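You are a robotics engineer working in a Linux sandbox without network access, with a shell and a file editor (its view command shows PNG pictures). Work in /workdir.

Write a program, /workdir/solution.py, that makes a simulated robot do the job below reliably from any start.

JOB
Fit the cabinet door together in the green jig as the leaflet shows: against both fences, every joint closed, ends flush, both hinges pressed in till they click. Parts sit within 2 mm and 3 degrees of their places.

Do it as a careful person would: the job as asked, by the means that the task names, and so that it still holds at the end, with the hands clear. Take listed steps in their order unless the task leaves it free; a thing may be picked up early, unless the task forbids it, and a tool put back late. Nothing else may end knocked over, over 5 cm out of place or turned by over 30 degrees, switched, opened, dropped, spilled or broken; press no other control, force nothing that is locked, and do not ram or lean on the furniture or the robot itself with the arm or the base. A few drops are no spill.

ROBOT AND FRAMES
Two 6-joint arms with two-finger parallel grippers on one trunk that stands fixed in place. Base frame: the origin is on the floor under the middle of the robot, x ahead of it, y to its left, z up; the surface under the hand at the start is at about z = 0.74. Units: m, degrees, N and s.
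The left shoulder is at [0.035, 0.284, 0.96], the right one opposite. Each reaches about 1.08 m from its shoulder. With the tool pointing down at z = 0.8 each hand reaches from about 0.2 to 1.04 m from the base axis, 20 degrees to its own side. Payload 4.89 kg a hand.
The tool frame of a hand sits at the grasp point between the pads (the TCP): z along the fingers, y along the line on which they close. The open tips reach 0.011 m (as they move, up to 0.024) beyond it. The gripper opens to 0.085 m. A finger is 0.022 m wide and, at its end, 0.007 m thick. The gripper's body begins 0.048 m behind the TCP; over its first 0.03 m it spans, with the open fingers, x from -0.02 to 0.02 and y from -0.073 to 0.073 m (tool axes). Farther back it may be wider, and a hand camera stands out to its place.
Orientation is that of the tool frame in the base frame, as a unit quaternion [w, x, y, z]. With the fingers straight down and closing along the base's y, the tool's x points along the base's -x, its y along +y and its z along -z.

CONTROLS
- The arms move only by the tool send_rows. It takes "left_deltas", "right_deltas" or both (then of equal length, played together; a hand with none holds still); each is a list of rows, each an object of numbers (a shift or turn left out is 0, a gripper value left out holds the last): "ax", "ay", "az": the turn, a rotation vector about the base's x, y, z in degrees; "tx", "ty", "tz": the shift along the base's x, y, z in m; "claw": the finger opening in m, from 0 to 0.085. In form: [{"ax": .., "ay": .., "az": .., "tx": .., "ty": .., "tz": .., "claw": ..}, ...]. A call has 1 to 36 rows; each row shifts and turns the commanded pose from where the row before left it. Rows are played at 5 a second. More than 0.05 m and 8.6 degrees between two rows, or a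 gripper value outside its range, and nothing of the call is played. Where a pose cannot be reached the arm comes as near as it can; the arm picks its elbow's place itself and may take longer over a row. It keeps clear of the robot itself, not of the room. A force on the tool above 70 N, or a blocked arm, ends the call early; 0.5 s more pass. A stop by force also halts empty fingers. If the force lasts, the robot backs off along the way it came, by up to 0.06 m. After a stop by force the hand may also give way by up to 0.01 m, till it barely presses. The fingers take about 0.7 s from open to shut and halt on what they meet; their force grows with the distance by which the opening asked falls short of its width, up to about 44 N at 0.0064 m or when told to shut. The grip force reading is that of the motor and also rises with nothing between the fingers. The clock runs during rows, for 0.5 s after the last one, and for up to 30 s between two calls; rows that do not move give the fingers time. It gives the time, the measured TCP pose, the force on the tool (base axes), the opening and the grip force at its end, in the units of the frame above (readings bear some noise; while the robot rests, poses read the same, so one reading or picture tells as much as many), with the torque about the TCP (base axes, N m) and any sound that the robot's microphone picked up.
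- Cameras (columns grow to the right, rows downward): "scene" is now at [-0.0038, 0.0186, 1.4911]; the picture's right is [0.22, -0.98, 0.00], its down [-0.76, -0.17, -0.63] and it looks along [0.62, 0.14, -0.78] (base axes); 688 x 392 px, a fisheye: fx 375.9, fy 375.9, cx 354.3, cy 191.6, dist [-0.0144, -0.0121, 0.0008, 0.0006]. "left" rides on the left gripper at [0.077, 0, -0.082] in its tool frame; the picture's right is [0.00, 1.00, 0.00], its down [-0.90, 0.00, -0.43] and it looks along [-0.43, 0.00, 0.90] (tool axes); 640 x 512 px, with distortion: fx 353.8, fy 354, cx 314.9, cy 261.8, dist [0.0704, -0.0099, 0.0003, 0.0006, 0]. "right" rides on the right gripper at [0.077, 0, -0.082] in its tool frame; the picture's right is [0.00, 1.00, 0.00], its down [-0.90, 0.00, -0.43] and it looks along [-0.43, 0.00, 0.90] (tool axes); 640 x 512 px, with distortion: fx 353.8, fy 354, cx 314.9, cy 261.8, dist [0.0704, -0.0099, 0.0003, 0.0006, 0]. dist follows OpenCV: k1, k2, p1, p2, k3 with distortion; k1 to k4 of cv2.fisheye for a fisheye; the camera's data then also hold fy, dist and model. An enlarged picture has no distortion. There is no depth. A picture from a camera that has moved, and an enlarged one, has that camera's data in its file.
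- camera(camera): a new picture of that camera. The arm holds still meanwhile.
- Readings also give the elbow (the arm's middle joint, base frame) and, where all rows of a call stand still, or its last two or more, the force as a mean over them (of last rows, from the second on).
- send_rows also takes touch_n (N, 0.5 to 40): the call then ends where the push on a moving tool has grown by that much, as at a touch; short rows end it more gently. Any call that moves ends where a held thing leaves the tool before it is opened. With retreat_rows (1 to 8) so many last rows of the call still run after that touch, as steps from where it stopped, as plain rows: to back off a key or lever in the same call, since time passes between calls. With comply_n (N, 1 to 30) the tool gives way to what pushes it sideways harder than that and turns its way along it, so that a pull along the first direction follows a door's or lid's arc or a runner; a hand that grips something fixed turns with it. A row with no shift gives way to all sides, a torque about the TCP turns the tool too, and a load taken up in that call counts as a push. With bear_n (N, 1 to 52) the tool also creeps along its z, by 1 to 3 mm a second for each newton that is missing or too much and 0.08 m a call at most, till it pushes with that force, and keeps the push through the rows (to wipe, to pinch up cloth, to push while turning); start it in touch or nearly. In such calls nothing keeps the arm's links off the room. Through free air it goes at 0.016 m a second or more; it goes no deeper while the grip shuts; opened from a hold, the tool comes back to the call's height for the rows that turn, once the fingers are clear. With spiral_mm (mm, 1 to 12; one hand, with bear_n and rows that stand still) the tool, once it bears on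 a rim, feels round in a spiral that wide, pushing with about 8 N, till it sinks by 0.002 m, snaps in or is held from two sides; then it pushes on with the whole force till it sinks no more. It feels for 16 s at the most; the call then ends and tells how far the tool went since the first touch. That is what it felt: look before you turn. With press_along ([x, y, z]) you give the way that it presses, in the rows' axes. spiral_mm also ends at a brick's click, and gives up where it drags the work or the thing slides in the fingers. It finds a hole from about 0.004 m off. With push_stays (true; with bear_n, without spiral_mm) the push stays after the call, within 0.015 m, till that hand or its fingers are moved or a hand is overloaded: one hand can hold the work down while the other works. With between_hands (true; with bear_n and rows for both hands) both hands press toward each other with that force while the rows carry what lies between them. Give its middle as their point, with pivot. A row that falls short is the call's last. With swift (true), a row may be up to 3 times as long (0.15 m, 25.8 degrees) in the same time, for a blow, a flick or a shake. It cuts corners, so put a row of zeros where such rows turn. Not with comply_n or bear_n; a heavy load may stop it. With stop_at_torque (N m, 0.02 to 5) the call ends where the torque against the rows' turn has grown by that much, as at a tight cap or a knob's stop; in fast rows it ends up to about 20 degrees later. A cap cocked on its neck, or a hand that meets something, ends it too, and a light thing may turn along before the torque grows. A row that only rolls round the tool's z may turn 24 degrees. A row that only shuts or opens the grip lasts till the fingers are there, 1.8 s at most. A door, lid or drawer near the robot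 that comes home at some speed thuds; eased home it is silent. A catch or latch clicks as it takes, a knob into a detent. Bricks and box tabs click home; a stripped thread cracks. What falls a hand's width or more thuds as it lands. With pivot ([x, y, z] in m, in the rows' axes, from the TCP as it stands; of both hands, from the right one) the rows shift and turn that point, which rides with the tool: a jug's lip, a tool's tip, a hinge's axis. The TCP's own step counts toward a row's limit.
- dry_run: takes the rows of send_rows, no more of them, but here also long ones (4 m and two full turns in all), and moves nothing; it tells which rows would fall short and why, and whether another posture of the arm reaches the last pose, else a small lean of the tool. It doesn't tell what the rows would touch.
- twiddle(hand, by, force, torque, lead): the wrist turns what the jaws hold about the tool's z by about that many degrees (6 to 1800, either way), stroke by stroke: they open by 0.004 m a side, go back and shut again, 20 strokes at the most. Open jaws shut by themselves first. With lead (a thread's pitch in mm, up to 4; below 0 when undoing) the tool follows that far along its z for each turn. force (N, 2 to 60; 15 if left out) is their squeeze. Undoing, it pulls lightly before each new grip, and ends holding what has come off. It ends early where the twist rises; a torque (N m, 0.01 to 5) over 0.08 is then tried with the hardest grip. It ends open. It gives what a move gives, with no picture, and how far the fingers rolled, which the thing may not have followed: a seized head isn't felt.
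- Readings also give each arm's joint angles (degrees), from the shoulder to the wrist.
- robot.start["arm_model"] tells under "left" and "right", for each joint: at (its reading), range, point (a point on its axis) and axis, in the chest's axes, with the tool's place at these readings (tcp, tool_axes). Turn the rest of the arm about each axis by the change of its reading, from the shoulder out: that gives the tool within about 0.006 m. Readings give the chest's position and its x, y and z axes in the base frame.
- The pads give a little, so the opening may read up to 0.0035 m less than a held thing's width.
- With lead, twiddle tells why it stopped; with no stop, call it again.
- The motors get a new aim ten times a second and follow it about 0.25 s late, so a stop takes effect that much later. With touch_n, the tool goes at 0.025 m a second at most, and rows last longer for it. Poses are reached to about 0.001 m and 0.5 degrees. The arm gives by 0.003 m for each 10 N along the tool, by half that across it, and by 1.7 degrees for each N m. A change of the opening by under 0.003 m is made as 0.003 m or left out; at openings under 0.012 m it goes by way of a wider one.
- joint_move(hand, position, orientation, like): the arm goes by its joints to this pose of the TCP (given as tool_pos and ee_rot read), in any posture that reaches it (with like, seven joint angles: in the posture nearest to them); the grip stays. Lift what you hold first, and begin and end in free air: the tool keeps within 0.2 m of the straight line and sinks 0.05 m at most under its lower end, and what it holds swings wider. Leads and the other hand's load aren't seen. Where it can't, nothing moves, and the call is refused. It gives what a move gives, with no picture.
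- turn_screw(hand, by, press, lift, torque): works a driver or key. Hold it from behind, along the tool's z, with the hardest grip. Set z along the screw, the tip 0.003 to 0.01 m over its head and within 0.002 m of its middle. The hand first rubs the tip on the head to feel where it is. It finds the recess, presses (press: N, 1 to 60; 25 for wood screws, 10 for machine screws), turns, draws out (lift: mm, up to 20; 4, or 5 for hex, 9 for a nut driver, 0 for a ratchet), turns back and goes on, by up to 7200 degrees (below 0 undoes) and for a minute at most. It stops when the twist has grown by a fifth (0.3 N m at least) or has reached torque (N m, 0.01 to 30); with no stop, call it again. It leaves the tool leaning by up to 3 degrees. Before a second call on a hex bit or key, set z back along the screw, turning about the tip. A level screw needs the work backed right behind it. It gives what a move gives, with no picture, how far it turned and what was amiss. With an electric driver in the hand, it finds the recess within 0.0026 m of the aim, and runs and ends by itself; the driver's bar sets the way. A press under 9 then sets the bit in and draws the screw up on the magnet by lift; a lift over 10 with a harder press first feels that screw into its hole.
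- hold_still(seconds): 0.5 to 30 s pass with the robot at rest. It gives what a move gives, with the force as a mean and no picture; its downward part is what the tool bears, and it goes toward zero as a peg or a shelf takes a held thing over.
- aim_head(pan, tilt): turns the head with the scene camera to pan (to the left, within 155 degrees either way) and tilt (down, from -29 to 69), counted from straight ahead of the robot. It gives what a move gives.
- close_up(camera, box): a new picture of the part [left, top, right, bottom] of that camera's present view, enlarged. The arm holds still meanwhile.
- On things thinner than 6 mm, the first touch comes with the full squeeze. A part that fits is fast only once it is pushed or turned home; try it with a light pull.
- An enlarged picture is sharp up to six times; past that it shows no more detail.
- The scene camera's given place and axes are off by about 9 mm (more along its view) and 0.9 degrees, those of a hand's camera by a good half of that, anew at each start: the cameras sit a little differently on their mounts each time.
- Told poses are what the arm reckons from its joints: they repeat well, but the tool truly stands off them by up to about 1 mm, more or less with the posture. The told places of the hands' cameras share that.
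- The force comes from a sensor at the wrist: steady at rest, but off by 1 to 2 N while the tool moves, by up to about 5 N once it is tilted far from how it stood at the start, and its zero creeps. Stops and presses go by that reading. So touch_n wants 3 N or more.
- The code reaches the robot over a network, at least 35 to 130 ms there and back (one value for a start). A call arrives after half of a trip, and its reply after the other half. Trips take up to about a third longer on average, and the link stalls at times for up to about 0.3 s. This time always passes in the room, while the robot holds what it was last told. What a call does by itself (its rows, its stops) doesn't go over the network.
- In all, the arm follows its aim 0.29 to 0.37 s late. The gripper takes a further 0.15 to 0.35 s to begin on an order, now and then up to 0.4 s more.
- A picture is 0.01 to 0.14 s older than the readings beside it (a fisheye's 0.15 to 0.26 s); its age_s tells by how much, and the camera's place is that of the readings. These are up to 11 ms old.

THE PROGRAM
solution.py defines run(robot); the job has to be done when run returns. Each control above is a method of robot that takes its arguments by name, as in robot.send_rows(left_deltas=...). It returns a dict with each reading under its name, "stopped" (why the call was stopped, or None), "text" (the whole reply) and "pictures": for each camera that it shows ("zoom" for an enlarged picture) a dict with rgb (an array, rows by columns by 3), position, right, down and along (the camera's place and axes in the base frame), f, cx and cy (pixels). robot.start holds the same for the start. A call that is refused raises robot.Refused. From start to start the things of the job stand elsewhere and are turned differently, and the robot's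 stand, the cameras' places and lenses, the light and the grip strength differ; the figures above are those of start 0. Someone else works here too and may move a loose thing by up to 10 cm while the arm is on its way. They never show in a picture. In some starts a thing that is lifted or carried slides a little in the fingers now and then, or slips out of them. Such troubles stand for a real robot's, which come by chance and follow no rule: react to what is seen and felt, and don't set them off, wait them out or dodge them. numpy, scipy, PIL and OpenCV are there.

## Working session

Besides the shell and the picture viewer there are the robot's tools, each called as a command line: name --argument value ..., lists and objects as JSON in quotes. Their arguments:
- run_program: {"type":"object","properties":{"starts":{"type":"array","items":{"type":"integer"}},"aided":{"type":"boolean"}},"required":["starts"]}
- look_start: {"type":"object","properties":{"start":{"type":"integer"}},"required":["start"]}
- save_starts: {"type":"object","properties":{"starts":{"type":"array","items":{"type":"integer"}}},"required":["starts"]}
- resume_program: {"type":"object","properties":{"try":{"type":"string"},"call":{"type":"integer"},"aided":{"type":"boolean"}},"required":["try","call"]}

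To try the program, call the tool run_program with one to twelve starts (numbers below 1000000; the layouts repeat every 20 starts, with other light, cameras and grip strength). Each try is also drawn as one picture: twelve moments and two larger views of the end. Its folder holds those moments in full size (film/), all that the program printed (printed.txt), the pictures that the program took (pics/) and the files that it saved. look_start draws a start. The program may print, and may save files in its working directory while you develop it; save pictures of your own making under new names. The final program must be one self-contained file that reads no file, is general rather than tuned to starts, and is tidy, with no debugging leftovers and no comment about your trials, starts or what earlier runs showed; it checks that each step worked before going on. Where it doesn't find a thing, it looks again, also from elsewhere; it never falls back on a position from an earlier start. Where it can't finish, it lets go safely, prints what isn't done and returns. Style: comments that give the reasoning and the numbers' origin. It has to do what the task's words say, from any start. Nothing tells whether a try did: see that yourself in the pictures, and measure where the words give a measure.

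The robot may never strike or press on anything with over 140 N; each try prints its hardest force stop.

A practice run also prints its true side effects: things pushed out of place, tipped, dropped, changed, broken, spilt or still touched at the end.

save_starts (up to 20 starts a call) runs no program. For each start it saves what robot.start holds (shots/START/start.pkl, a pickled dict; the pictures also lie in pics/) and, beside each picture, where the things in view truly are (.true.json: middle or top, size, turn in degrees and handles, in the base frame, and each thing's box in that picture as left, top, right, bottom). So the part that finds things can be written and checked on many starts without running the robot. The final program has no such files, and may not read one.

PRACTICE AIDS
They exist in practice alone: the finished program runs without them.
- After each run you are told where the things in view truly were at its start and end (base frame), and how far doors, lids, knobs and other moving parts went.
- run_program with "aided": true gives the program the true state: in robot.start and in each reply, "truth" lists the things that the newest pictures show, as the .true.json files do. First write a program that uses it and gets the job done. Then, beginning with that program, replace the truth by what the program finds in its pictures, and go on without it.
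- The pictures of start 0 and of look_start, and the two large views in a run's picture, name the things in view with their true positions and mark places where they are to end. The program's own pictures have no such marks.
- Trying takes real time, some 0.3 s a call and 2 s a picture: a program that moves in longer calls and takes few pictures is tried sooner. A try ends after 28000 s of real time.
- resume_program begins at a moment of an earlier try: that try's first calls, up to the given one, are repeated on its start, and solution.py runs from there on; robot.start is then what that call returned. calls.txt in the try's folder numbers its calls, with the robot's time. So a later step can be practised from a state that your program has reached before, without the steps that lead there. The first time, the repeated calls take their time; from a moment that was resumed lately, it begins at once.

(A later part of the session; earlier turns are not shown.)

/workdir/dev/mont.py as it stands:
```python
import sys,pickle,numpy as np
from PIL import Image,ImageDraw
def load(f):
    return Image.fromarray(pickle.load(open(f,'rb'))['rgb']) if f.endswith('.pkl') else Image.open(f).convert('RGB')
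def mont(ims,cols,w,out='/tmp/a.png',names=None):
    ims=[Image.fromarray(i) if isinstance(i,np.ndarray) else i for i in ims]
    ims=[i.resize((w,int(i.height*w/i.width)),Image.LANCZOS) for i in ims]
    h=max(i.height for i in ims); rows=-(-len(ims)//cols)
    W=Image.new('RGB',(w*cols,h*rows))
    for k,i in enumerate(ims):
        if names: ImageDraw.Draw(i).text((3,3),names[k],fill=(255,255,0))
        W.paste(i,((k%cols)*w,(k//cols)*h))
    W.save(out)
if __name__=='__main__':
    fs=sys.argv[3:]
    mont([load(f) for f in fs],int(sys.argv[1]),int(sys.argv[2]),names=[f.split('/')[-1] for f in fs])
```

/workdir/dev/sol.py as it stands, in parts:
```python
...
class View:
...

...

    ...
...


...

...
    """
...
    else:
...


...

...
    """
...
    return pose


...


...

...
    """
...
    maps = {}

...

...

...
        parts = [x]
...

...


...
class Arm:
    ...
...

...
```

View /tmp/a.png

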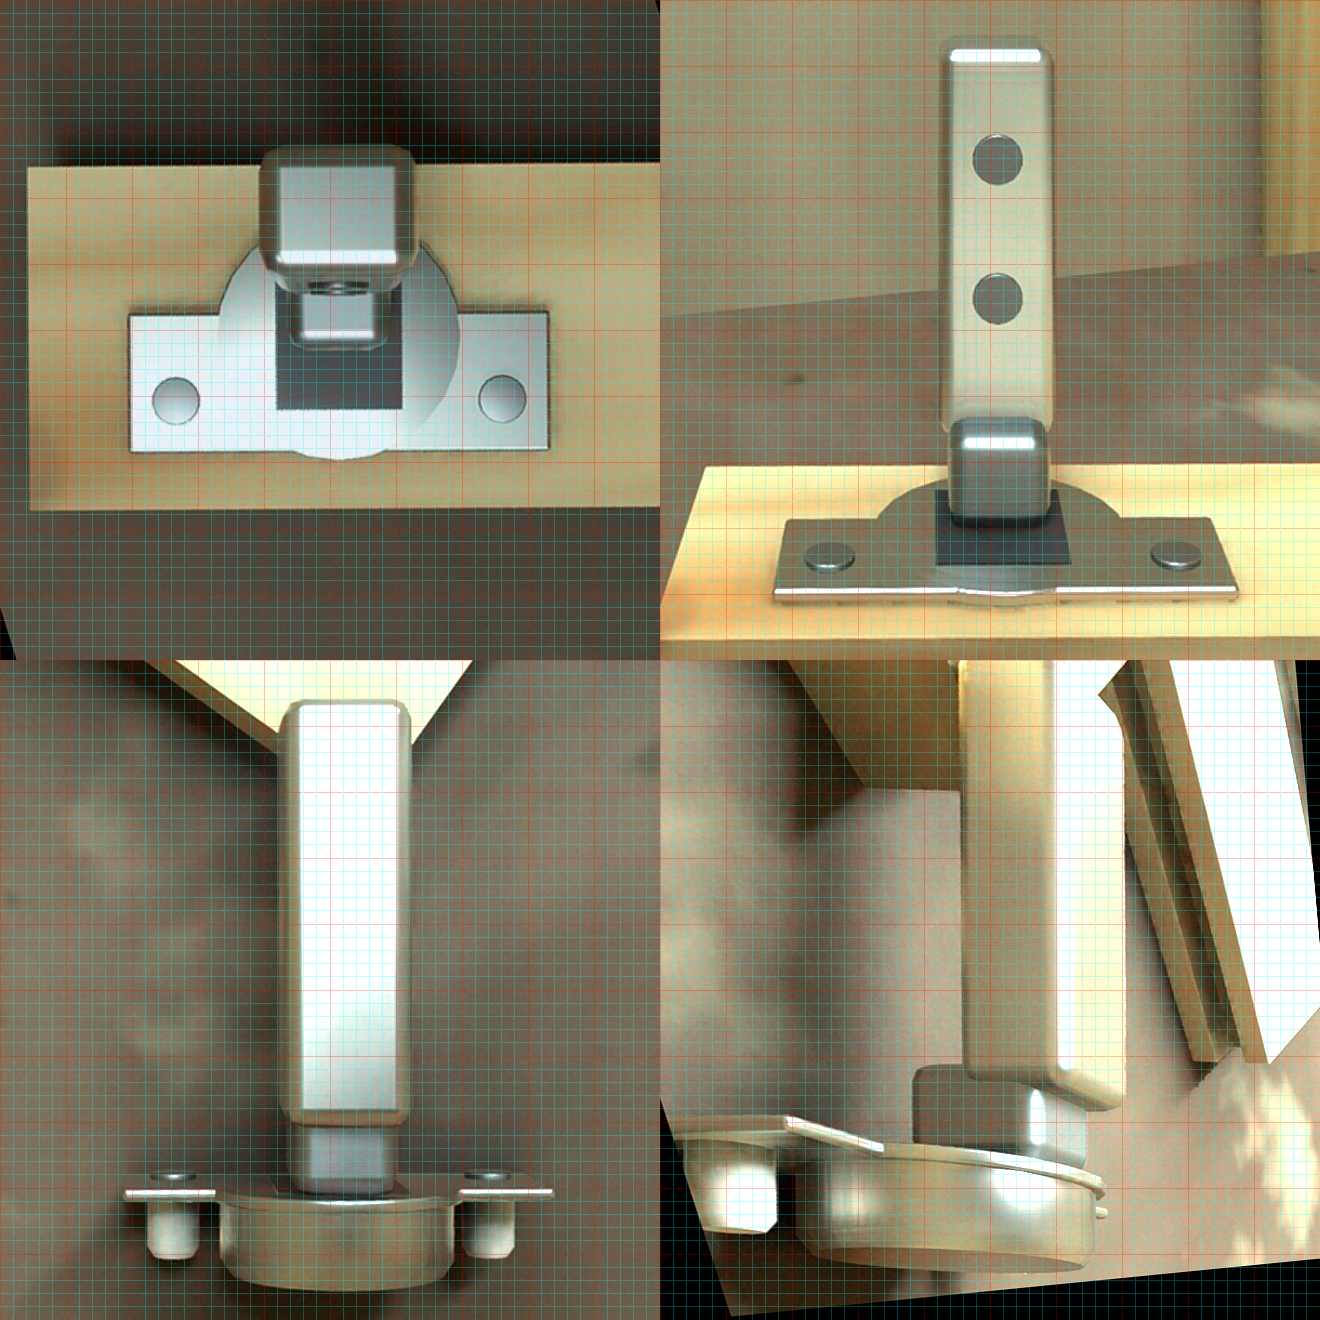

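```bash
cd /workdir/dev
cat > p1_geometry.py <<'E'
"""Fits the cabinet door together in the green jig, in the order of the leaflet.

Every part is located by fitting its known outline to the hand cameras' pictures. It is carried
to a spot just short of its place, set down, and slid home while it lies flat, because the
tongues have only half a millimetre of play in their grooves. Each step is measured afterwards
and repeated from wherever the part then is.

Units are metres, degrees and newtons. A pose is a 4 x 4 matrix in the base frame.
"""
import itertools

import cv2
import numpy as np
from numpy.linalg import inv, norm
from scipy import ndimage
from scipy.optimize import least_squares
from scipy.spatial.transform import Rotation

MM = 0.001


class Trouble(Exception):
    """A step did not come out as planned; whoever catches this looks again or gives up."""


# ---------------------------------------------------------------------------------------------
# Poses
# ---------------------------------------------------------------------------------------------

def shift(x=0.0, y=0.0, z=0.0):
    pose = np.eye(4)
    pose[:3, 3] = x, y, z
    return pose


def turn(axis, degrees):
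    i, j = {"x": (1, 2), "y": (2, 0), "z": (0, 1)}[axis]
    c, s = np.cos(np.radians(degrees)), np.sin(np.radians(degrees))
    pose = np.eye(4)
    pose[i, i], pose[i, j], pose[j, i], pose[j, j] = c, -s, s, c
    return pose


def nudged(pose, change):
    """The pose shifted by change[:3] and turned about its own origin by the vector change[3:]."""
    new = pose.copy()
    new[:3, :3] = Rotation.from_rotvec(change[3:], degrees=True).as_matrix() @ pose[:3, :3]
    new[:3, 3] += change[:3]
    return new


def apply(pose, points):
    return np.asarray(points, float) @ pose[:3, :3].T + pose[:3, 3]


def unit(vectors):
    return vectors / (norm(vectors, axis=-1, keepdims=True) + 1e-12)


def dot(a, b):
    return (a * b).sum(-1)


def yaw_of(pose):
    return np.degrees(np.arctan2(pose[1, 0], pose[0, 0]))


def turn_between(a, b):
    """The rotation vector, in base axes, that turns pose a into pose b."""
    return Rotation.from_matrix(b[:3, :3] @ a[:3, :3].T).as_rotvec(degrees=True)


def apart(a, b):
    return norm(a[:3, 3] - b[:3, 3])


# ---------------------------------------------------------------------------------------------
# The things of the job. Sizes were measured on rectified close-ups and by touch.
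# ---------------------------------------------------------------------------------------------

def rectangle(x0, x1, y0, y1):
    return np.array([[x0, y0], [x1, y0], [x1, y1], [x0, y1]], float)


def circle(x, y, radius, sides=16):
    angles = (np.arange(sides) + 0.5) * 2 * np.pi / sides
    return np.c_[x + radius * np.cos(angles), y + radius * np.sin(angles)]


class Shape:
    """A thing made of convex prisms (outline, bottom, top; in mm), with points along its edges.

    `tone` names the picture channel in which the thing is brighter than its surroundings.
    Of a `flat` thing the edges of the upper faces are used, of any other its silhouette.
    """

    def __init__(self, name, prisms, tone, flat=True, holes=(), spacing=4.0):
        self.name, self.tone, self.flat = name, tone, flat
        self.solids, rows = [], []
        up = np.array([0.0, 0.0, 1.0])

        def add(start, end, face_a, face_b):
            count = max(1, round(norm(end - start) / spacing))
            for along in (np.arange(count) + 0.5) / count:
                rows.append([(start + along * (end - start)) * MM, unit(end - start), face_a, face_b])

        for outline, bottom, top in list(prisms) + [(hole[::-1], None, z) for hole, z in holes]:
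            corners = np.c_[outline, np.zeros(len(outline))]
            nexts = np.roll(corners, -1, axis=0)
            sides = np.cross(unit(nexts - corners), up)
            for k, (start, end) in enumerate(zip(corners, nexts)):
                add(start + top * up, end + top * up, up, sides[k])
                if not flat:
                    add(start + bottom * up, end + bottom * up, -up, sides[k])
                    add(start + bottom * up, start + top * up, sides[k - 1], sides[k])
            if bottom is not None:
                self.solids.append((np.vstack([sides, up, -up]),
                                    np.r_[dot(sides, corners), top, -bottom] * MM))
        self.points, self.tangents, self.face_a, self.face_b = np.array(rows).transpose(1, 0, 2)
        self.radius = norm(self.points, axis=1).max()

    def distance(self, pose, points):
        """How far the points lie outside the thing; negative inside."""
        local = apply(inv(pose), points)
        return np.min([(local @ normals.T - offsets).max(1) for normals, offsets in self.solids], 0)

    def hides(self, pose, points, eye, margin):
        """Which points the thing, grown by the margin, covers as seen from the eye."""
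        local = apply(inv(pose), points)
        sight = apply(inv(pose), eye) - local
        hidden = np.zeros(len(local), bool)
        for normals, offsets in self.solids:
            rate = sight @ normals.T + 1e-12
            crossing = (offsets + margin - local @ normals.T) / rate
            hidden |= (np.where(rate < 0, crossing, 0).max(1).clip(0)
                       < np.where(rate > 0, crossing, 1).min(1).clip(None, 1))
        return hidden

    def edges(self, pose, eye, others=()):
        """Points, directions and outward directions of the edges that show from the eye."""
        sight = apply(inv(pose), eye) - self.points
        sees_a, sees_b = dot(sight, self.face_a) > 0, dot(sight, self.face_b) > 0
        use = sees_a if self.flat else sees_a != sees_b
        outward = self.face_b if self.flat else self.face_a + self.face_b
        points = apply(pose, self.points[use])
        free = ~self.hides(pose, points, eye, -0.1 * MM)
        for shape, other_pose in others:
            free &= ~shape.hides(other_pose, points, eye, 2 * MM)
        axes = pose[:3, :3].T
        return points[free], self.tangents[use][free] @ axes, outward[use][free] @ axes


# The jig's frame lies on the green board between the two white pads: x points to the long
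# fence (115 mm away), y to the short one (165 mm away).
TABLE_GUESS = 0.74  # from the task; replaced by a touch on the board
BOARD_HEIGHT = 12 * MM
PAD_HEIGHT = 6.4 * MM
PADS = Shape("pads", [(rectangle(-42, 42, y - 28, y + 28), 0, 6.4) for y in (-70, 70)], "pale")
FENCES = Shape("fences", [(rectangle(115, 135, -185, 185), 0, 12),
                          (rectangle(-99, 115, 165, 185), 0, 12)], "pale")
BOARD = Shape("board", [(rectangle(-145, 135, -185, 185), -12, 0)], "pale")

# Stiles and rails: the origin is in the middle of the underside, x runs along the length, and
# the (only) groove faces -y. Grooves are 10 mm deep and span the heights 6 to 13 mm; tenons
# stand out by 9 mm and are cut back wherever a groove runs out.
THICKNESS = 19 * MM
STILE_BODY = (rectangle(-165, 165, -28, 28), 0, 19)
RAIL_BODY = (rectangle(-59, 59, -25, 25), 0, 19)
BORES = [(circle(x, 6, 17.8, 24), 19) for x in (-100, 100)]
BORED_STILE = Shape("bored stile", [STILE_BODY], "pale", holes=BORES)
PLAIN_STILE = Shape("plain stile", [STILE_BODY], "pale")
END_RAIL = Shape("end rail", [RAIL_BODY, (rectangle(-68, 68, -15, 25), 6.5, 12.5)], "pale",
                 spacing=3)
MIDDLE_RAIL = Shape("middle rail", [RAIL_BODY, (rectangle(-68, 68, -15, 15), 6.5, 12.5)], "pale",
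                    spacing=3)

# A panel has the same kind of frame. In the rack it stands on a long edge, 8 mm over the table.
PANEL_BODY = (rectangle(-67, 67, -53, 53), 0, 6)
PANEL = Shape("panel", [PANEL_BODY], "red", flat=False)

# A hinge: the origin is the middle of the cup at the flange's underside, z runs up the arm,
# and the arm stands on the +y side.
HINGE_ARM = np.array([[-7.5, 6], [7.5, 6], [8.7, 7.2], [8.7, 19.8],
                      [7.5, 21], [-7.5, 21], [-8.7, 19.8], [-8.7, 7.2]])
HINGE = Shape("hinge", [(HINGE_ARM, 12, 71), (rectangle(-7, 7, -1, 13), 1.5, 14),
                        (rectangle(-32, 32, -17.1, 3.7), 0, 1.5), (circle(0, 0, 17.8), -11.2, 1.5),
                        (circle(-24.5, -9.5, 4.1, 8), -10.5, 0), (circle(24.5, -9.5, 4.1, 8), -10.5, 0)],
              "metal", flat=False, spacing=3)
CUP_DEPTH = 11.5 * MM


def tip_reach(opening):
    """How far the fingertips stand beyond the TCP: they swing on links 57 mm long."""
    return 24 * MM - 57.15 * MM + np.sqrt((57.15 * MM) ** 2 - (opening / 2 - 5.5 * MM) ** 2)


def fingers(opening):
    """Both fingers in the tool frame: thin tip, backed pad and knuckle."""
    gap, tip = opening / 2 / MM, tip_reach(opening) / MM
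    prisms = []
    for side in (-1, 1):
        for half_width, inner, outer, start, end in ((11, 0, 6.5, 38, 0), (8, 0, 13, 40, 6),
                                                     (16, -2, 33, 60, 38)):
            y0, y1 = sorted((side * (gap + inner), side * (gap + outer)))
            prisms.append((rectangle(-half_width, half_width, y0, y1), tip - start, tip - end))
    return Shape("fingers", prisms, "metal", flat=False, spacing=8)


E
cat > p2_vision.py <<'E'
# ---------------------------------------------------------------------------------------------
# Seeing
# ---------------------------------------------------------------------------------------------

# The step in each tone that counts as half an edge: a few times the cameras' grain.
FAINT = {"pale": 0.15, "red": 0.04, "metal": 0.08}

# How freely a fit may move a pose (m along and degrees about the base's axes).
ON_SURFACE = np.array([0.01, 0.01, 1e-6, 1e-3, 1e-3, 10.0])
ANY_WAY = np.array([0.01, 0.01, 0.01, 10.0, 10.0, 10.0])


class View:
    """A hand camera's picture with its geometry; `mount` corrects the camera's told place."""

    def __init__(self, picture, mount, tool, opening):
        self.rgb = picture["rgb"]
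        self.focal = np.array([picture["f"], picture.get("fy", picture["f"])])
        self.centre = np.array([picture["cx"], picture["cy"]])
        self.distortion = np.array(picture.get("dist", np.zeros(5)), float)
        self.told = shift(*picture["position"])
        axes = np.array([picture["right"], picture["down"], picture["along"]]).T
        self.told[:3, :3] = Rotation.from_matrix(axes).as_matrix()
        self.pose = self.told @ mount
        self.tool = tool
        self.slopes = {}
        self.clear = self._mask_fingers(opening)

    @property
    def eye(self):
        return self.pose[:3, 3]

    def project(self, points):
        local = (np.asarray(points) - self.eye) @ self.pose[:3, :3]
        # The lens model only holds inside the picture, so far-off rays are kept just outside it.
        x, y = np.moveaxis((local[..., :2] / local[..., 2:].clip(1e-3)).clip(-1.5, 1.5), -1, 0)
        k1, k2, p1, p2, k3 = self.distortion
        r2 = x * x + y * y
        radial = 1 + r2 * (k1 + r2 * (k2 + r2 * k3))
        return np.stack([x * radial + 2 * p1 * x * y + p2 * (r2 + 2 * x * x),
                         y * radial + p1 * (r2 + 2 * y * y) + 2 * p2 * x * y], -1) * self.focal + self.centre

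    def _mask_fingers(self, opening):
        mask = np.zeros(self.rgb.shape[:2], np.uint8)
        mask[4:-4, 4:-4] = 1
        points = fingers(opening).points
        for side in (-1, 1):
            grown = points[side * points[:, 1] > 0, None] + 2 * MM * np.r_[np.eye(3), -np.eye(3)]
            pixels = self.project(apply(self.tool, grown.reshape(-1, 3)))
            cv2.fillConvexPoly(mask, cv2.convexHull(pixels.astype(np.int32)), 0)
        return mask

    def sample(self, image, pixels):
        grid = np.asarray(pixels, np.float32)
        values = cv2.remap(image, grid.reshape(len(grid), -1, 2), None, cv2.INTER_LINEAR)
        return values.reshape(grid.shape[:-1] + image.shape[2:])

    def shows(self, points):
        return self.sample(self.clear, self.project(points)) > 0 if len(points) else np.zeros(0, bool)

    def slope(self, tone):
        if tone not in self.slopes:
            self.slopes[tone] = edge_steps(self.rgb, tone, 1.0)
        return self.slopes[tone]

    def outline(self, shape, pose, others=()):
        """The thing's edge points in this picture, and the outward normals there."""
        points, tangents, outwards = shape.edges(pose, self.eye, others)
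        seen = self.shows(points)
        points, tangents, outwards = points[seen], tangents[seen], outwards[seen]
        pixels = self.project(points)
        normals = unit(self.project(points + 1e-4 * tangents) - pixels)[:, ::-1] * [1, -1]
        return points, normals * np.sign(dot(normals, self.project(points + 1e-4 * outwards) - pixels))[:, None]


def edge_steps(rgb, tone, blur):
    """The gradient of a tone, scaled to the relative height of the step that would cause it.

    Being relative, it does not depend on exposure or colour cast. Pale wood is the only thing
    that is bright in all three channels; the panels are redder than all around them.
    """
    smooth = cv2.GaussianBlur(rgb.astype(np.float32), (0, 0), blur) + 10
    if tone == "red":
        level = (smooth[..., 0] - smooth[..., 1]) / (smooth[..., 0] + smooth[..., 1])
        scale = np.ones_like(level)
    else:
        level = smooth.min(-1) if tone == "pale" else smooth.mean(-1)
        scale = cv2.GaussianBlur(level, (0, 0), 5 * blur)
    return np.stack(np.gradient(level)[::-1], -1) * (3.2 * blur / scale[..., None])


def find_edges(view, shape, pose, reach, others=()):
    """For each edge point of the thing, the likeliest edge in the picture within reach of it.

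    Gives the points, their normals, the pixels found, the edges' strengths (0 to 1) and the
    size of a pixel at each point.
    """
    points, normals = view.outline(shape, pose, others)
    pixel = norm(points - view.eye, axis=1) / view.focal[0]
    if not len(points):
        return points, normals, normals, pixel, pixel
    steps = np.linspace(-1, 1, 25)
    span = np.maximum(reach / pixel, 2.0)
    pixels = view.project(points)
    line = pixels[:, None] + (span[:, None] * steps)[..., None] * normals[:, None]
    beside = normals[:, None, ::-1] * [1.5, -1.5]
    slope = sum(view.sample(view.slope(shape.tone), line + k * beside) for k in (-1, 0, 1)) / 3
    fall = -dot(slope, normals[:, None])
    fall = np.abs(fall) if shape.tone == "metal" else fall.clip(0)
    strength = fall ** 2 / (dot(slope, slope) + FAINT[shape.tone] ** 2)
    peak = (fall[:, 1:-1] >= fall[:, :-2]) & (fall[:, 1:-1] > fall[:, 2:])
    best = (peak * (strength * (1 - 0.5 * steps ** 2))[:, 1:-1]).argmax(1) + 1
    rows = np.arange(len(points))
    # The top of a parabola through the fall one pixel before and after places the edge finely.
    before, after = (np.abs(dot(view.sample(view.slope(shape.tone), line[rows, best] + k * normals), normals))
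                     for k in (-1, 1))
    here = np.abs(dot(view.sample(view.slope(shape.tone), line[rows, best]), normals))
    fine = (0.5 * (after - before) / (2 * here - before - after).clip(1e-6)).clip(-0.6, 0.6)
    return (points, normals, line[rows, best] + fine[:, None] * normals,
            strength[rows, best] * peak[rows, best - 1], pixel)


def fit(views, shape, pose, freedom=ON_SURFACE, others=(), reaches=(5 * MM, 3 * MM, 2 * MM, 1.2 * MM)):
    """The pose near the given one at which the thing's edges lie on those of the pictures."""
    moved = np.zeros(6)
    probes = np.diag([1e-4] * 3 + [1e-2] * 3)
    for reach in reaches:
        gaps, rates, weights = [], [], []
        for view in views:
            points, normals, found, strength, pixel = find_edges(view, shape, pose, reach, others)
            pixels, local = view.project(points), apply(inv(pose), points)
            gaps.append(dot(found - pixels, normals) * pixel)
            rates.append(np.array([dot(view.project(apply(nudged(pose, probe), local)) - pixels, normals)
                                   * pixel / probe.sum() for probe in probes]).T)
            weights.append(strength)
        gaps, rates, weights = np.concatenate(gaps), np.vstack(rates) * freedom, np.concatenate(weights)
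        step = np.zeros(6)
        for width in (reach, reach / 2, reach / 3, reach / 4):
            # Least squares that trusts an edge less the farther it lies from the rest's consensus.
            trust = weights / (1 + ((gaps - rates @ step) / width) ** 2) ** 2 / (2 * MM) ** 2
            step = np.linalg.solve(rates.T @ (rates * trust[:, None]) + np.eye(6),
                                   rates.T @ (gaps * trust) - moved)
        moved += step
        pose = nudged(pose, step * freedom)
    return pose


def support(views, shape, pose, others=(), within=1.0 * MM):
    """Edge points in the thing's own frame, and how well the pictures bear each out (0 to 1)."""
    places, marks = [], []
    for view in views:
        points, normals, found, strength, pixel = find_edges(view, shape, pose, 1.5 * within, others)
        gap = dot(found - view.project(points), normals) / np.maximum(within / pixel, 1.0)
        places.append(apply(inv(pose), points))
        marks.append(strength * np.exp(-0.5 * gap ** 4))
    return np.vstack(places), np.concatenate(marks)


def search(views, shape, rests, centre, radius, yaws, cell, count=4, others=()):
    """The likeliest poses of a thing that lies in one of its rests within radius of a point.

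    The pictures are rectified to the height of each edge point. Trying all places at once then
    comes down to adding up shifted maps of edge direction.
    """
    inner, rim = int(radius / cell) + 1, int(shape.radius / cell) + 2
    ticks = np.arange(-inner - rim, inner + rim + 1) * cell
    plane = np.stack(np.meshgrid(centre[0] + ticks, centre[1] + ticks, [0.0]), -1)[:, :, 0]
    # Metal may be brighter or darker than its ground; doubling the angles drops the sign.
    power = 2 if shape.tone == "metal" else 1
    base = apply(rests[0], shape.points[0])[2]
    maps = {}

    def directions(view, level):
        if (view, level) not in maps:
            pixels = view.project(plane + [0, 0, base + level * cell])
            blur = 0.4 * cell * view.focal[0] / abs(view.eye[2] - base)
            flat = view.sample(cv2.GaussianBlur(view.rgb, (0, 0), blur), pixels)
            steps = edge_steps(flat, shape.tone, 0.8) @ [1, 1j]
            field = (steps / np.sqrt(np.abs(steps) ** 2 + (2 * FAINT[shape.tone]) ** 2)) ** power
            field *= cv2.erode(view.sample(view.clear, pixels), np.ones((5, 5)))
            maps[view, level] = field.astype(np.complex64)
        return maps[view, level]

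    size = 2 * inner + 1
    peaks = []
    for rest, yaw in itertools.product(rests, yaws):
        pose = shift(*centre[:2]) @ turn("z", yaw) @ rest
        total, used = np.zeros((size, size), np.complex64), 1e-9
        for view in views:
            edges = shape.edges(pose, view.eye, others)
            points, tangents, outwards = (part[::len(edges[0]) // 70 + 1] for part in edges)
            across = np.cross(tangents, points - view.eye)
            inward = unit(across[:, :2] * -np.sign(dot(across, outwards))[:, None]) @ [1, -1j]
            cells = np.round((points - [centre[0], centre[1], base]) / cell).astype(int) + [rim, rim, 0]
            for (i, j, level), weight in zip(cells, (inward ** power).astype(np.complex64)):
                total += directions(view, level)[j:j + size, i:i + size] * weight
            used += len(points)
        score = total.real / used
        tops = np.argwhere(score == ndimage.maximum_filter(score, 9))
        for j, i in tops[np.argsort(-score[tuple(tops.T)])[:count]]:
            peaks.append((score[j, i], shift((i - inner) * cell, (j - inner) * cell) @ pose))
    chosen = []
    for _, pose in sorted(peaks, key=lambda peak: -peak[0]):
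        if all(apart(pose, other) > 4 * cell or norm(turn_between(pose, other)) > 15 for other in chosen):
            chosen.append(pose)
            if len(chosen) == count:
                break
    return chosen


def calibrate(views, sightings, jig):
    """The camera's mount error and the jig's pose that explain the pads in all the views."""
    edges = [find_edges(view, PADS, pose, 1.5 * MM) for view, pose in zip(views, sightings)]
    # The task gives the mount errors as some 5 mm (more along the view) and half a degree.
    spread = np.array([0.005, 0.005, 0.01, 0.5, 0.5, 0.5, 1.0, 1.0, 1.0, 100.0])

    def unpack(x):
        x = x * spread
        return nudged(np.eye(4), x[:6]), nudged(jig, np.r_[x[6:9], 0, 0, x[9]])

    def misses(x):
        mount, pose = unpack(x)
        parts = [x]
        for view, sighting, (points, normals, found, strength, _) in zip(views, sightings, edges):
            view.pose = view.told @ mount
            parts.append(dot(view.project(apply(pose @ inv(sighting), points)) - found, normals) * strength)
        return np.concatenate(parts)

    rough = least_squares(misses, np.zeros(10), x_scale="jac")
    best = least_squares(misses, rough.x, loss="soft_l1", f_scale=0.5, x_scale="jac")
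    return *unpack(best.x), np.median(np.abs(misses(best.x)))


E
cat > p3_arm.py <<'E'
# ---------------------------------------------------------------------------------------------
# Moving
# ---------------------------------------------------------------------------------------------

OPEN = 0.085
CAMERA_PLACE = np.array([0.077, 0.0, -0.082])  # in the tool frame, from the task
CAMERA_SIGHT = np.array([-0.43, 0.0, 0.903])

# Metres and degrees a row; the controller takes 0.05 m and 8.6 degrees at most.
BRISK, STEADY, GENTLE = (0.045, 8.4), (0.025, 6.0), (0.008, 3.0)


def pointing_down(yaw=0.0, lean=0.0, roll=0.0):
    """The tool's orientation. At yaw 0 the fingers close along y and the camera is on the -x
    side; lean swings the fingers forward about their closing line, roll swings them to +y."""
    return turn("z", yaw) @ turn("x", roll) @ turn("y", 180 - lean)


class Arm:
    """One arm with its gripper and its camera."""

    def __init__(self, robot, name, readings):
        self.robot, self.name, self.readings = robot, name, readings
        self.side = 1 if name == "left" else -1
        self.mount = np.eye(4)
        self.jig = None  # as this arm reckons it, which takes up the arm's own error
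        model = robot.start["arm_model"][name]
        points = np.array(model["point"])
        self.base = points[0] + robot.start["chest position"]
        across = np.array(model["axis"][1])
        links = np.diff(np.vstack([points[2:], model["tcp"]]), axis=0)
        self.upper, self.fore = (norm(np.cross(link, across)) for link in links[:2])
        self.wrist_side, self.wrist_link, self.hand_length = norm(links[2:], axis=1)
        self.offset = abs((points[6] - points[0]) @ across)
        self.limits = np.delete(np.array(model["range"]), 2, axis=0)

    @property
    def pose(self):
        w, x, y, z = self.readings[self.name + "_ee_rot"]
        pose = shift(*self.readings[self.name + "_tool_pos"])
        pose[:3, :3] = Rotation.from_quat([x, y, z, w]).as_matrix()
        return pose

    @property
    def opening(self):
        return self.readings[self.name + "_grip_width"]

    @property
    def force(self):
        return np.array(self.readings[self.name + "_contact_force"])

    def posture(self, pose):
        """The six joint angles for a tool pose in the arm's elbow-up posture, and the places of
        elbow and wrist joints; None out of reach. The right arm is the left one mirrored."""
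        mirror = np.array([1, self.side, 1])
        tool_x, tool_z = pose[:3, 0] * mirror, pose[:3, 2] * mirror
        wrist = (pose[:3, 3] - self.base) * mirror - self.hand_length * tool_z
        if norm(wrist[:2]) < 2 * self.offset:
            return None
        heading = np.arctan2(wrist[1], wrist[0]) + np.arcsin(self.offset / norm(wrist[:2]))
        ahead = np.array([np.cos(heading), np.sin(heading), 0.0])
        outward, up = np.array([-ahead[1], ahead[0], 0.0]), np.array([0.0, 0.0, 1.0])
        pitch = np.arctan2(-tool_z @ ahead, -tool_z[2])
        link = np.cos(pitch) * ahead - np.sin(pitch) * up
        bend = wrist - self.wrist_link * link
        cosine = (((bend @ ahead) ** 2 + bend[2] ** 2 - self.upper ** 2 - self.fore ** 2)
                  / (2 * self.upper * self.fore))
        if abs(cosine) > 1:
            return None
        elbow = np.arccos(cosine)
        shoulder = (np.arctan2(bend @ ahead, bend[2])
                    - np.arctan2(self.fore * np.sin(elbow), self.upper + self.fore * cosine))
        angles = np.degrees([-heading, shoulder, elbow, shoulder + elbow - pitch,
                             np.pi / 2 + np.arcsin(np.clip(tool_z @ outward, -1, 1)),
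                             np.arctan2(np.cross(link, tool_x) @ tool_z, -link @ tool_x)])
        places = np.array([self.upper * (np.sin(shoulder) * ahead + np.cos(shoulder) * up),
                           bend + self.wrist_side * outward, bend, wrist])
        return angles, places * mirror + self.base

    def reaches(self, pose):
        """Whether the arm takes this pose with ease and clear of table, leaflet and side wall."""
        posture = self.posture(pose)
        if posture is None:
            return False
        angles, places = posture
        if (angles < self.limits[:, 0] + 4).any() or (angles > self.limits[:, 1] - 4).any():
            return False
        # A straight elbow or a folded wrist makes the arm slow and inexact.
        if angles[2] < 18 or abs(angles[4] - 90) > 68:
            return False
        if self.jig is None:
            return True
        # The joint housings are 0.06 m in radius at most. The wall stands 0.8 m left of the jig;
        # the leaflet leans back from 0.2 m behind the jig's middle to 0.27 m over the table.
        x, y, z = (places - self.jig[:3, 3]).T
        at_leaflet = (abs(y) < 0.33) & (z < 0.33) & (x > 0.14 + 0.3 * z)
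        return bool(y.max() < 0.68 and z.min() > 0.1 and not at_leaflet.any())

    def send(self, rows, **options):
        """Plays rows, 36 a call. True if a touch that was asked for ended them."""
        for first in range(0, len(rows), 36):
            reply = self.robot.send_rows(**{self.name + "_deltas": rows[first:first + 36]}, **options)
            self.readings.clear()
            self.readings.update(reply)
            if reply["stopped"]:
                if "touch_n" in options and "as was asked" in reply["stopped"]:
                    return True
                raise Trouble(reply["stopped"])
        return False

    def rows_between(self, start, end, pace):
        """Rows along a straight line that ease in and out. The hand rolls the long way round
        where the short one would run into the wrist's stop."""
        swing = turn_between(start, end)
        line = end[:3, 3] - start[:3, 3]
        postures = [self.posture(nudged(start, np.r_[line, swing] * t)) for t in np.linspace(0, 1, 7)]
        rolls = np.array([posture[0][5] for posture in postures if posture] or [0.0])
        extra = np.unwrap(rolls, period=360)[-1] - rolls[-1]
        twist = swing @ unit(start[:3, 2] + end[:3, 2]) + extra if abs(extra) > 1 else 0.0
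        swing = turn_between(start @ turn("z", twist), end)
        length = max(norm(line) / pace[0], (norm(swing) + abs(twist)) / pace[1])
        speeds = np.array([1.0] if length < 0.5 else [0.5] + [1.0] * int(length) + [0.5])
        poses = [nudged(start @ turn("z", twist * t), np.r_[line, swing] * t)
                 for t in np.r_[0, np.cumsum(speeds) / speeds.sum()]]
        return [row(a, b) for a, b in zip(poses, poses[1:])]

    def move(self, *poses, pace=BRISK, claw=None, **options):
        stops = [self.pose, *poses]
        rows = [step for a, b in zip(stops, stops[1:]) for step in self.rows_between(a, b, pace)]
        if claw is not None:
            rows[0]["claw"] = float(claw)
        return self.send(rows + [{}], **options)

    def settle(self, pose):
        """Takes out the millimetre by which a move may miss."""
        for _ in range(3):
            if apart(self.pose, pose) < 0.25 * MM and norm(turn_between(self.pose, pose)) < 0.2:
                break
            self.move(pose, pace=GENTLE)

    def feel(self, way, force, step=2 * MM):
        """Goes along a vector till the push has grown by the force. True if it did."""
        count = int(norm(way) / step) + 1
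        return self.send([row(np.eye(4), shift(*np.asarray(way) / count))] * count, touch_n=force)

    def grip(self, opening):
        self.send([{"claw": float(opening)}, {}])

    def view(self, around=None, size=None):
        """A picture; enlarged to a square of that size if a point to look around is given."""
        if around is None:
            picture = self.robot.camera(camera=self.name)["pictures"][self.name]
        else:
            lens = self.robot.start["pictures"][self.name]
            wide = View(lens, self.mount, self.start_pose, OPEN)
            point = apply(self.start_pose @ inv(self.pose), around)
            half = size / 2 * wide.focal[0] / norm(point - wide.eye)
            limit = np.array(wide.rgb.shape[1::-1])
            half = min(half, limit.min() / 2)
            middle = wide.project(point).clip(half, limit - half)
            box = [int(value) for value in np.r_[middle - half, middle + half]]
            picture = self.robot.close_up(camera=self.name, box=box)["pictures"]["zoom"]
        return View(picture, self.mount, self.pose, self.opening)


def row(start, end):
    values = np.r_[end[:3, 3] - start[:3, 3], turn_between(start, end)]
    return {key: float(value) for key, value in zip(("tx", "ty", "tz", "ax", "ay", "az"), values)}


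def aimed(point, distance, yaw, lean, roll=0.0):
    """The tool pose from which the hand camera has the point in the middle of its picture."""
    return shift(*point) @ pointing_down(yaw, lean, roll) @ shift(*-(CAMERA_PLACE + distance * CAMERA_SIGHT))


E
sed -i 's/^        self.limits = np.delete(np.array(model\["range"\]), 2, axis=0)/&\n        self.start_pose = self.pose/' p3_arm.py
cat > d_collect.py <<'E'
import pickle,time
def rough_jig(robot):
    robot.aim_head(pan=4,tilt=45)
    picture=robot.camera(camera='scene')['pictures']['scene']
    rgb=cv2.GaussianBlur(picture['rgb'].astype(np.float32),(0,0),1.5)+5
    green=(rgb[...,1]>1.25*rgb[...,0])&(rgb[...,1]>0.98*rgb[...,2])
    labels,n=ndimage.label(ndimage.binary_opening(green,iterations=2))
    px=np.argwhere(labels==1+np.bincount(labels.ravel())[1:].argmax())[:,::-1].astype(float)
    K=np.array([[picture['f'],0,picture['cx']],[0,picture['fy'],picture['cy']],[0,0,1]])
    r=cv2.fisheye.undistortPoints(px[:,None].copy(),K,np.array(picture['dist'],float))[:,0]
    r=np.c_[r,np.ones(len(r))]@np.array([picture['right'],picture['down'],picture['along']])
    P=picture['position']+r*((0.752-picture['position'][2])/r[:,2:])
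    (x,y),(w,h),a=cv2.minAreaRect(P[:,:2].astype(np.float32))
    print('rough',x,y,w,h,a)
    return shift(x+.012,y,.752)@turn('z',(a+45)%90-45)
def run(robot):
    np.set_printoptions(precision=4,suppress=True,linewidth=150)
    rd=dict(robot.start); L,R=Arm(robot,'left',rd),Arm(robot,'right',rd)
    jig=rough_jig(robot); D={}
    def shot(a,name,**k):
        v=a.view(**k); D[name]=dict(pic=dict(rgb=v.rgb,f=v.focal[0],fy=v.focal[1],cx=v.centre[0],cy=v.centre[1],dist=v.distortion,position=v.told[:3,3],right=v.told[:3,0],down=v.told[:3,1],along=v.told[:3,2]),tool=a.pose,opening=a.opening,hand=a.name); return v
    def park(a): a.move(shift(.52,jig[1,3]+a.side*.42,1.0)@pointing_down())
    def look(a,pt,d,yaw,lean):
        for dl in range(0,60,5):
            p=aimed(pt,d,yaw,lean+dl)
            if a.reaches(p): a.move(p); return p
        print('no reach',pt,d,yaw,lean)
    park(R)
    for a in (L,R):
        a.jig=jig; vs=[];ss=[]
        for i,(d,yaw,lean) in enumerate([(.36,-20,-15),(.26,-100,-5),(.24,-20,15),(.26,60,-5)]):
            p=look(a,jig[:3,3],d,a.side*yaw,lean); p1=a.pose
            v=shot(a,f'{a.name}cal{i}')
            if i==1:
                rd.update(robot.hold_still(seconds=.5)); print('settle',(p1-p)[:3,3]*1e3,(a.pose-p)[:3,3]*1e3,turn_between(p,a.pose),a.posture(a.pose)[0]-np.delete(rd[a.name+'_joint angles'],2))
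                a.move(p);print('  again',(a.pose-p)[:3,3]*1e3,turn_between(p,a.pose))
            s=search([v],PADS,[shift(z=.752)],jig[:3,3],.06,yaw_of(jig)+np.arange(-9,10,3),.003,1)[0]
            s=fit([v],PADS,fit([v],PADS,s,ANY_WAY,reaches=(.008,.006)),ANY_WAY); vs.append(v);ss.append(s)
        a.mount,a.jig,e=calibrate(vs,ss,jig); jig=a.jig.copy(); jig[2,3]=.752
        print(a.name,a.mount[:3,3]*1e3,turn_between(np.eye(4),a.mount),a.jig[:3,3],round(yaw_of(a.jig),2),round(e,3),[round(support([v],PADS,a.jig)[1].mean(),2) for v in vs])
        D[a.name]=(a.mount,a.jig)
        if a is L:
            look(a,jig[:3,3]+[0.02,.33,0],.42,0,-20); shot(a,'Lover')
            for i,(x,yaw) in enumerate([(-.06,20),(.1,20),(.02,100)]):
                look(a,jig[:3,3]+[x,.5,0],.3,yaw,-20 if i<2 else -5); shot(a,f'Lh{i}')
        else:
            for i,x in enumerate([-.08,.12]):
                look(a,jig[:3,3]+[x,-.35,0],.42,0,-22); shot(a,f'Rover{i}')
        park(a)
    pickle.dump(D,open('data.pkl','wb')); print(rd['clock'])
E
cat > build.sh <<'E'
#!/bin/bash
cd /workdir/dev; cat p[0-9]_*.py "$@" > ../solution.py; python3 -c "import ast;ast.parse(open('../solution.py').read())"; cat p[0-9]_*.py > sol.py
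E
chmod +x build.sh; ./build.sh d_collect.py
```

```text
(no output)
```

run_program --starts '[0]' --aided true

```text
start 0: the program ran to its end; ended at 54 s after 37 calls; force stops 0; side effects: none; picture: runs/006_start0/film.png
truly, at the start (base frame, m): bored stile middle [0.751, 0.284, 0.749], turned 4.0 degrees; plain stile middle [0.742, 0.381, 0.749], turned 0.0 degrees; end rail middle [0.7, -0.216, 0.749], turned -108.0 degrees; middle rail middle [0.964, -0.128, 0.749], turned 166.0 degrees; end rail middle [0.671, -0.361, 0.749], turned 69.0 degrees; door panel middle [0.825, -0.28, 0.801], turned 0.0 degrees; door panel middle [0.895, -0.28, 0.801], turned 0.0 degrees; press-in hinge middle [0.733, 0.586, 0.749], turned 179.0 degrees; press-in hinge middle [0.813, 0.574, 0.749], turned -118.0 degrees; panel holder middle [0.86, -0.28, 0.757], turned -90.0 degrees
truly, at the end (base frame, m): bored stile middle [0.751, 0.284, 0.749], turned 4.0 degrees; plain stile middle [0.742, 0.381, 0.749], turned 0.0 degrees; end rail middle [0.7, -0.216, 0.749], turned -108.0 degrees; middle rail middle [0.964, -0.128, 0.749], turned 166.0 degrees; end rail middle [0.671, -0.361, 0.749], turned 69.0 degrees; door panel middle [0.825, -0.28, 0.801], turned 0.0 degrees; door panel middle [0.895, -0.28, 0.801], turned 0.0 degrees; press-in hinge middle [0.733, 0.586, 0.749], turned 179.0 degrees; press-in hinge middle [0.813, 0.574, 0.749], turned -118.0 degrees; hinge holder middle [0.79, 0.49, 0.751], turned 2.0 degrees; panel holder middle [0.86, -0.28, 0.757], turned -90.0 degrees
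rough 0.7467706203460693 0.07173934578895569 0.2631201446056366 0.3668084740638733 1.2119842767715454
settle [-0.1783  0.0331  1.1684] [-0.1783  0.0331  1.0684] [-0.0315  0.04   -0.1524] [-0.5696  0.4195 15.385  15.7701  0.1333 -0.7004]
  again [-0.0783  0.0331 -0.7316] [-0.0315  0.04   -0.1524]
left [-1.3061  5.4988 13.3431] [-0.0932  0.2002  0.3521] [0.7757 0.0493 0.7532] 0.18 0.108 [np.float64(0.96), np.float64(0.96), np.float64(0.96), np.float64(0.96)]
settle [-0.1573 -0.4205 -0.0316] [-0.1573 -0.4205 -0.1316] [ 0.0328  0.0259 -0.1703] [-0.5721 -3.0263 20.8496 17.8175 -0.085  -0.6519]
  again [-0.1573 -0.4205 -0.1316] [0.0309 0.047  0.3136]
right [ 3.1047 -1.7955  6.1478] [0.1015 0.15   0.1006] [0.7755 0.0482 0.7516] 0.01 0.093 [np.float64(0.96), np.float64(0.97), np.float64(0.97), np.float64(0.97)]
53.8
```

```bash
cd /workdir/dev && python3 - <<'E'
s=open('p3_arm.py').read()
a=s.index('        across = np.array(model["axis"][1])'); b=s.index('        self.limits')
s=s[:a]+'''        axes = np.array(model["axis"])
        self.upper, self.fore = norm(np.cross(points[3:5] - points[2:4], axes[1]), axis=1)
        self.wrist_side = norm(points[5] - points[4])
        self.wrist_link, self.hand_length = np.abs(axes[5:7] @ (model["tcp"] - points[5]))
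        self.offset = abs((points[5] - points[0]) @ axes[1])
'''+s[b:]
open('p3_arm.py','w').write(s)
E
cat > d_fine.py <<'E'
def run(robot):
    np.set_printoptions(precision=2,suppress=True,linewidth=170)
    rd=dict(robot.start); a=Arm(robot,'left',rd)
    p=shift(.75,.15,.85)@pointing_down(-60)
    a.move(p); print(a.posture(a.pose)[0]-np.delete(rd[a.name+'_joint angles'],2))
    cmd=p.copy()
    def st(d):
        nonlocal cmd
        n=nudged(cmd,np.array(d,float)); a.send([row(cmd,n),{}]); cmd=n
        return np.r_[(a.pose-cmd)[:3,3]*1e3,turn_between(cmd,a.pose)]
    print('zero');[print(st([0]*6)) for _ in range(2)]
    print('x+.3');[print(st([.0003,0,0,0,0,0])) for _ in range(6)]
    print('x-.3');[print(st([-.0003,0,0,0,0,0])) for _ in range(6)]
    print('z+.5');[print(st([0,0,.0005,0,0,0])) for _ in range(4)]
    print('z-.5');[print(st([0,0,-.0005,0,0,0])) for _ in range(4)]
    print('y+5');[print(st([0,.005,0,0,0,0])) for _ in range(3)]
    print('y-5');[print(st([0,-.005,0,0,0,0])) for _ in range(3)]
    print('x+-40');[print(st([s*.04,0,0,0,0,0])) for s in (1,-1,1,-1)]
    print('yaw');[print(st([0,0,0,0,0,s])) for s in (.2,.2,.2,-.2,-.2,-.2,5,-5)]
    for w in (.06,.058,.057,.054,.053,.02,.008,.004,0,.004,.01):
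        t=rd['clock'];a.grip(w);print(w,a.opening,rd['left_gripper_force'],round(rd['clock']-t,1),end=' | ')
E
./build.sh d_fine.py
```

```text
(no output)
```

run_program --starts '[0]' --aided true

```text
start 0: the program ran to its end; ended at 62 s after 52 calls; force stops 0; side effects: none; picture: runs/007_start0/film.png
truly, at the start (base frame, m): bored stile middle [0.751, 0.284, 0.749], turned 4.0 degrees; plain stile middle [0.742, 0.381, 0.749], turned 0.0 degrees; end rail middle [0.7, -0.216, 0.749], turned -108.0 degrees; middle rail middle [0.964, -0.128, 0.749], turned 166.0 degrees; end rail middle [0.671, -0.361, 0.749], turned 69.0 degrees; door panel middle [0.825, -0.28, 0.801], turned 0.0 degrees; door panel middle [0.895, -0.28, 0.801], turned 0.0 degrees; press-in hinge middle [0.733, 0.586, 0.749], turned 179.0 degrees; press-in hinge middle [0.813, 0.574, 0.749], turned -118.0 degrees; panel holder middle [0.86, -0.28, 0.757], turned -90.0 degrees
truly, at the end (base frame, m): bored stile middle [0.751, 0.284, 0.749], turned 4.0 degrees; plain stile middle [0.742, 0.381, 0.749], turned 0.0 degrees; end rail middle [0.7, -0.216, 0.749], turned -108.0 degrees; middle rail middle [0.964, -0.128, 0.749], turned 166.0 degrees; end rail middle [0.671, -0.361, 0.749], turned 69.0 degrees; door panel middle [0.825, -0.28, 0.801], turned 0.0 degrees; door panel middle [0.895, -0.28, 0.801], turned 0.0 degrees; press-in hinge middle [0.733, 0.586, 0.749], turned 179.0 degrees; press-in hinge middle [0.813, 0.574, 0.749], turned -118.0 degrees; hinge holder middle [0.79, 0.49, 0.751], turned 2.0 degrees; leaflet middle [1.137, 0.031, 0.873], turned -86.0 degrees; panel holder middle [0.86, -0.28, 0.757], turned -90.0 degrees
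[-0.    0.   -0.1  -0.11 -0.02 -0.06]
zero
[-0.2  -0.4  -0.4   0.06  0.1  -0.1 ]
[-0.2  -0.4  -0.5   0.06  0.1  -0.1 ]
x+.3
[ 0.6  -0.1  -0.4   0.06  0.1  -0.1 ]
[ 0.2  -0.2  -0.4   0.06  0.1  -0.1 ]
[-0.1  -0.2  -0.4   0.06  0.1  -0.1 ]
[ 0.4   0.1  -0.4  -0.04  0.16 -0.1 ]
[ 0.1  -0.1  -0.3   0.06  0.1  -0.1 ]
[-0.2  -0.1  -0.3   0.06  0.1  -0.1 ]
x-.3
[ 0.1  -0.1  -0.3   0.06  0.1  -0.1 ]
[ 0.4  -0.1  -0.3   0.06  0.1  -0.1 ]
[ 0.7  -0.1  -0.3   0.06  0.1  -0.1 ]
[ 0.1  -0.5  -0.3   0.06  0.1  -0.1 ]
[ 0.4  -0.4  -0.3   0.06  0.1  -0.1 ]
[ 0.7  -0.4  -0.3   0.06  0.1  -0.1 ]
z+.5
[ 0.7  -0.4  -0.8   0.06  0.1  -0.1 ]
[ 0.7  -0.4  -0.2   0.06  0.1  -0.1 ]
[ 0.7  -0.4  -0.7   0.06  0.1  -0.1 ]
[ 0.6  -0.3  -0.1   0.06  0.1  -0.1 ]
z-.5
[ 0.6  -0.3   0.4  -0.04  0.16 -0.1 ]
[ 0.4  -0.3  -0.1   0.06  0.1  -0.1 ]
[ 0.4  -0.3   0.4   0.06  0.1  -0.1 ]
[ 0.6  -0.4  -0.5   0.06  0.1  -0.1 ]
y+5
[ 0.5   0.   -0.4  -0.04  0.16 -0.1 ]
[ 0.2   0.   -0.3  -0.04  0.16 -0.1 ]
[ 0.4  -0.6  -0.5  -0.04  0.16 -0.1 ]
y-5
[ 0.5   0.   -0.5  -0.04  0.16 -0.1 ]
[ 0.5  -0.4  -0.3   0.06  0.1  -0.1 ]
[ 0.5   0.1  -0.5   0.06  0.1  -0.1 ]
x+-40
[ 0.3  -0.3  -0.3   0.11  0.2  -0.1 ]
[ 0.4  -0.6  -0.5   0.06  0.1  -0.26]
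[ 0.1   0.   -0.3   0.11  0.2  -0.1 ]
[ 0.5  -0.5   0.3   0.06  0.1  -0.26]
yaw
[ 0.6  -0.4   0.3   0.06  0.1   0.21]
[ 0.6  -0.4   0.3   0.06  0.1   0.01]
[ 0.6  -0.4   0.3   0.06  0.1  -0.19]
[ 0.6  -0.4   0.3   0.06  0.1   0.01]
[ 0.6  -0.4   0.3   0.06  0.1   0.21]
[ 0.5  -0.4  -0.8   0.06  0.1  -0.26]
[ 0.5  -0.4  -0.7   0.05  0.1  -0.18]
[ 0.5  -0.4  -0.8   0.06  0.1  -0.1 ]
0.06 0.0604 0.0 1.7 | 0.058 0.0571 0.0 1.1 | 0.057 0.0571 0.0 1.1 | 0.054 0.0544 0.1 1.7 | 0.053 0.0544 0.1 1.1 | 0.02 0.0204 0.0 1.5 | 0.008 0.0089 0.1 1.5 | 0.004 0.0036 0.1 1.9 | 0 0.0 35.5 1.1 | 0.004 0.004 0.1 1.5 | 0.01 0.01 0.0 1.5 |
```

```bash
cd /workdir/dev && python3 - <<'E'
s=open('d_collect.py').read()
a=s.index('            if i==1:');b=s.index('            s=search')
s=s[:a]+s[b:]
s=s.replace("    print('rough',x,y,w,h,a)\n","").replace("[round(support([v],PADS,a.jig)[1].mean(),2) for v in vs]","round(min(support([v],PADS,a.jig)[1].mean() for v in vs),2)").replace("; print(rd['clock'])","")
s=s.replace("jig=rough_jig(robot); D={}","jig=rough_jig(robot); D={'rough':jig}")
open('d_collect.py','w').write(s)
E
./build.sh d_collect.py
```

```text
(no output)
```

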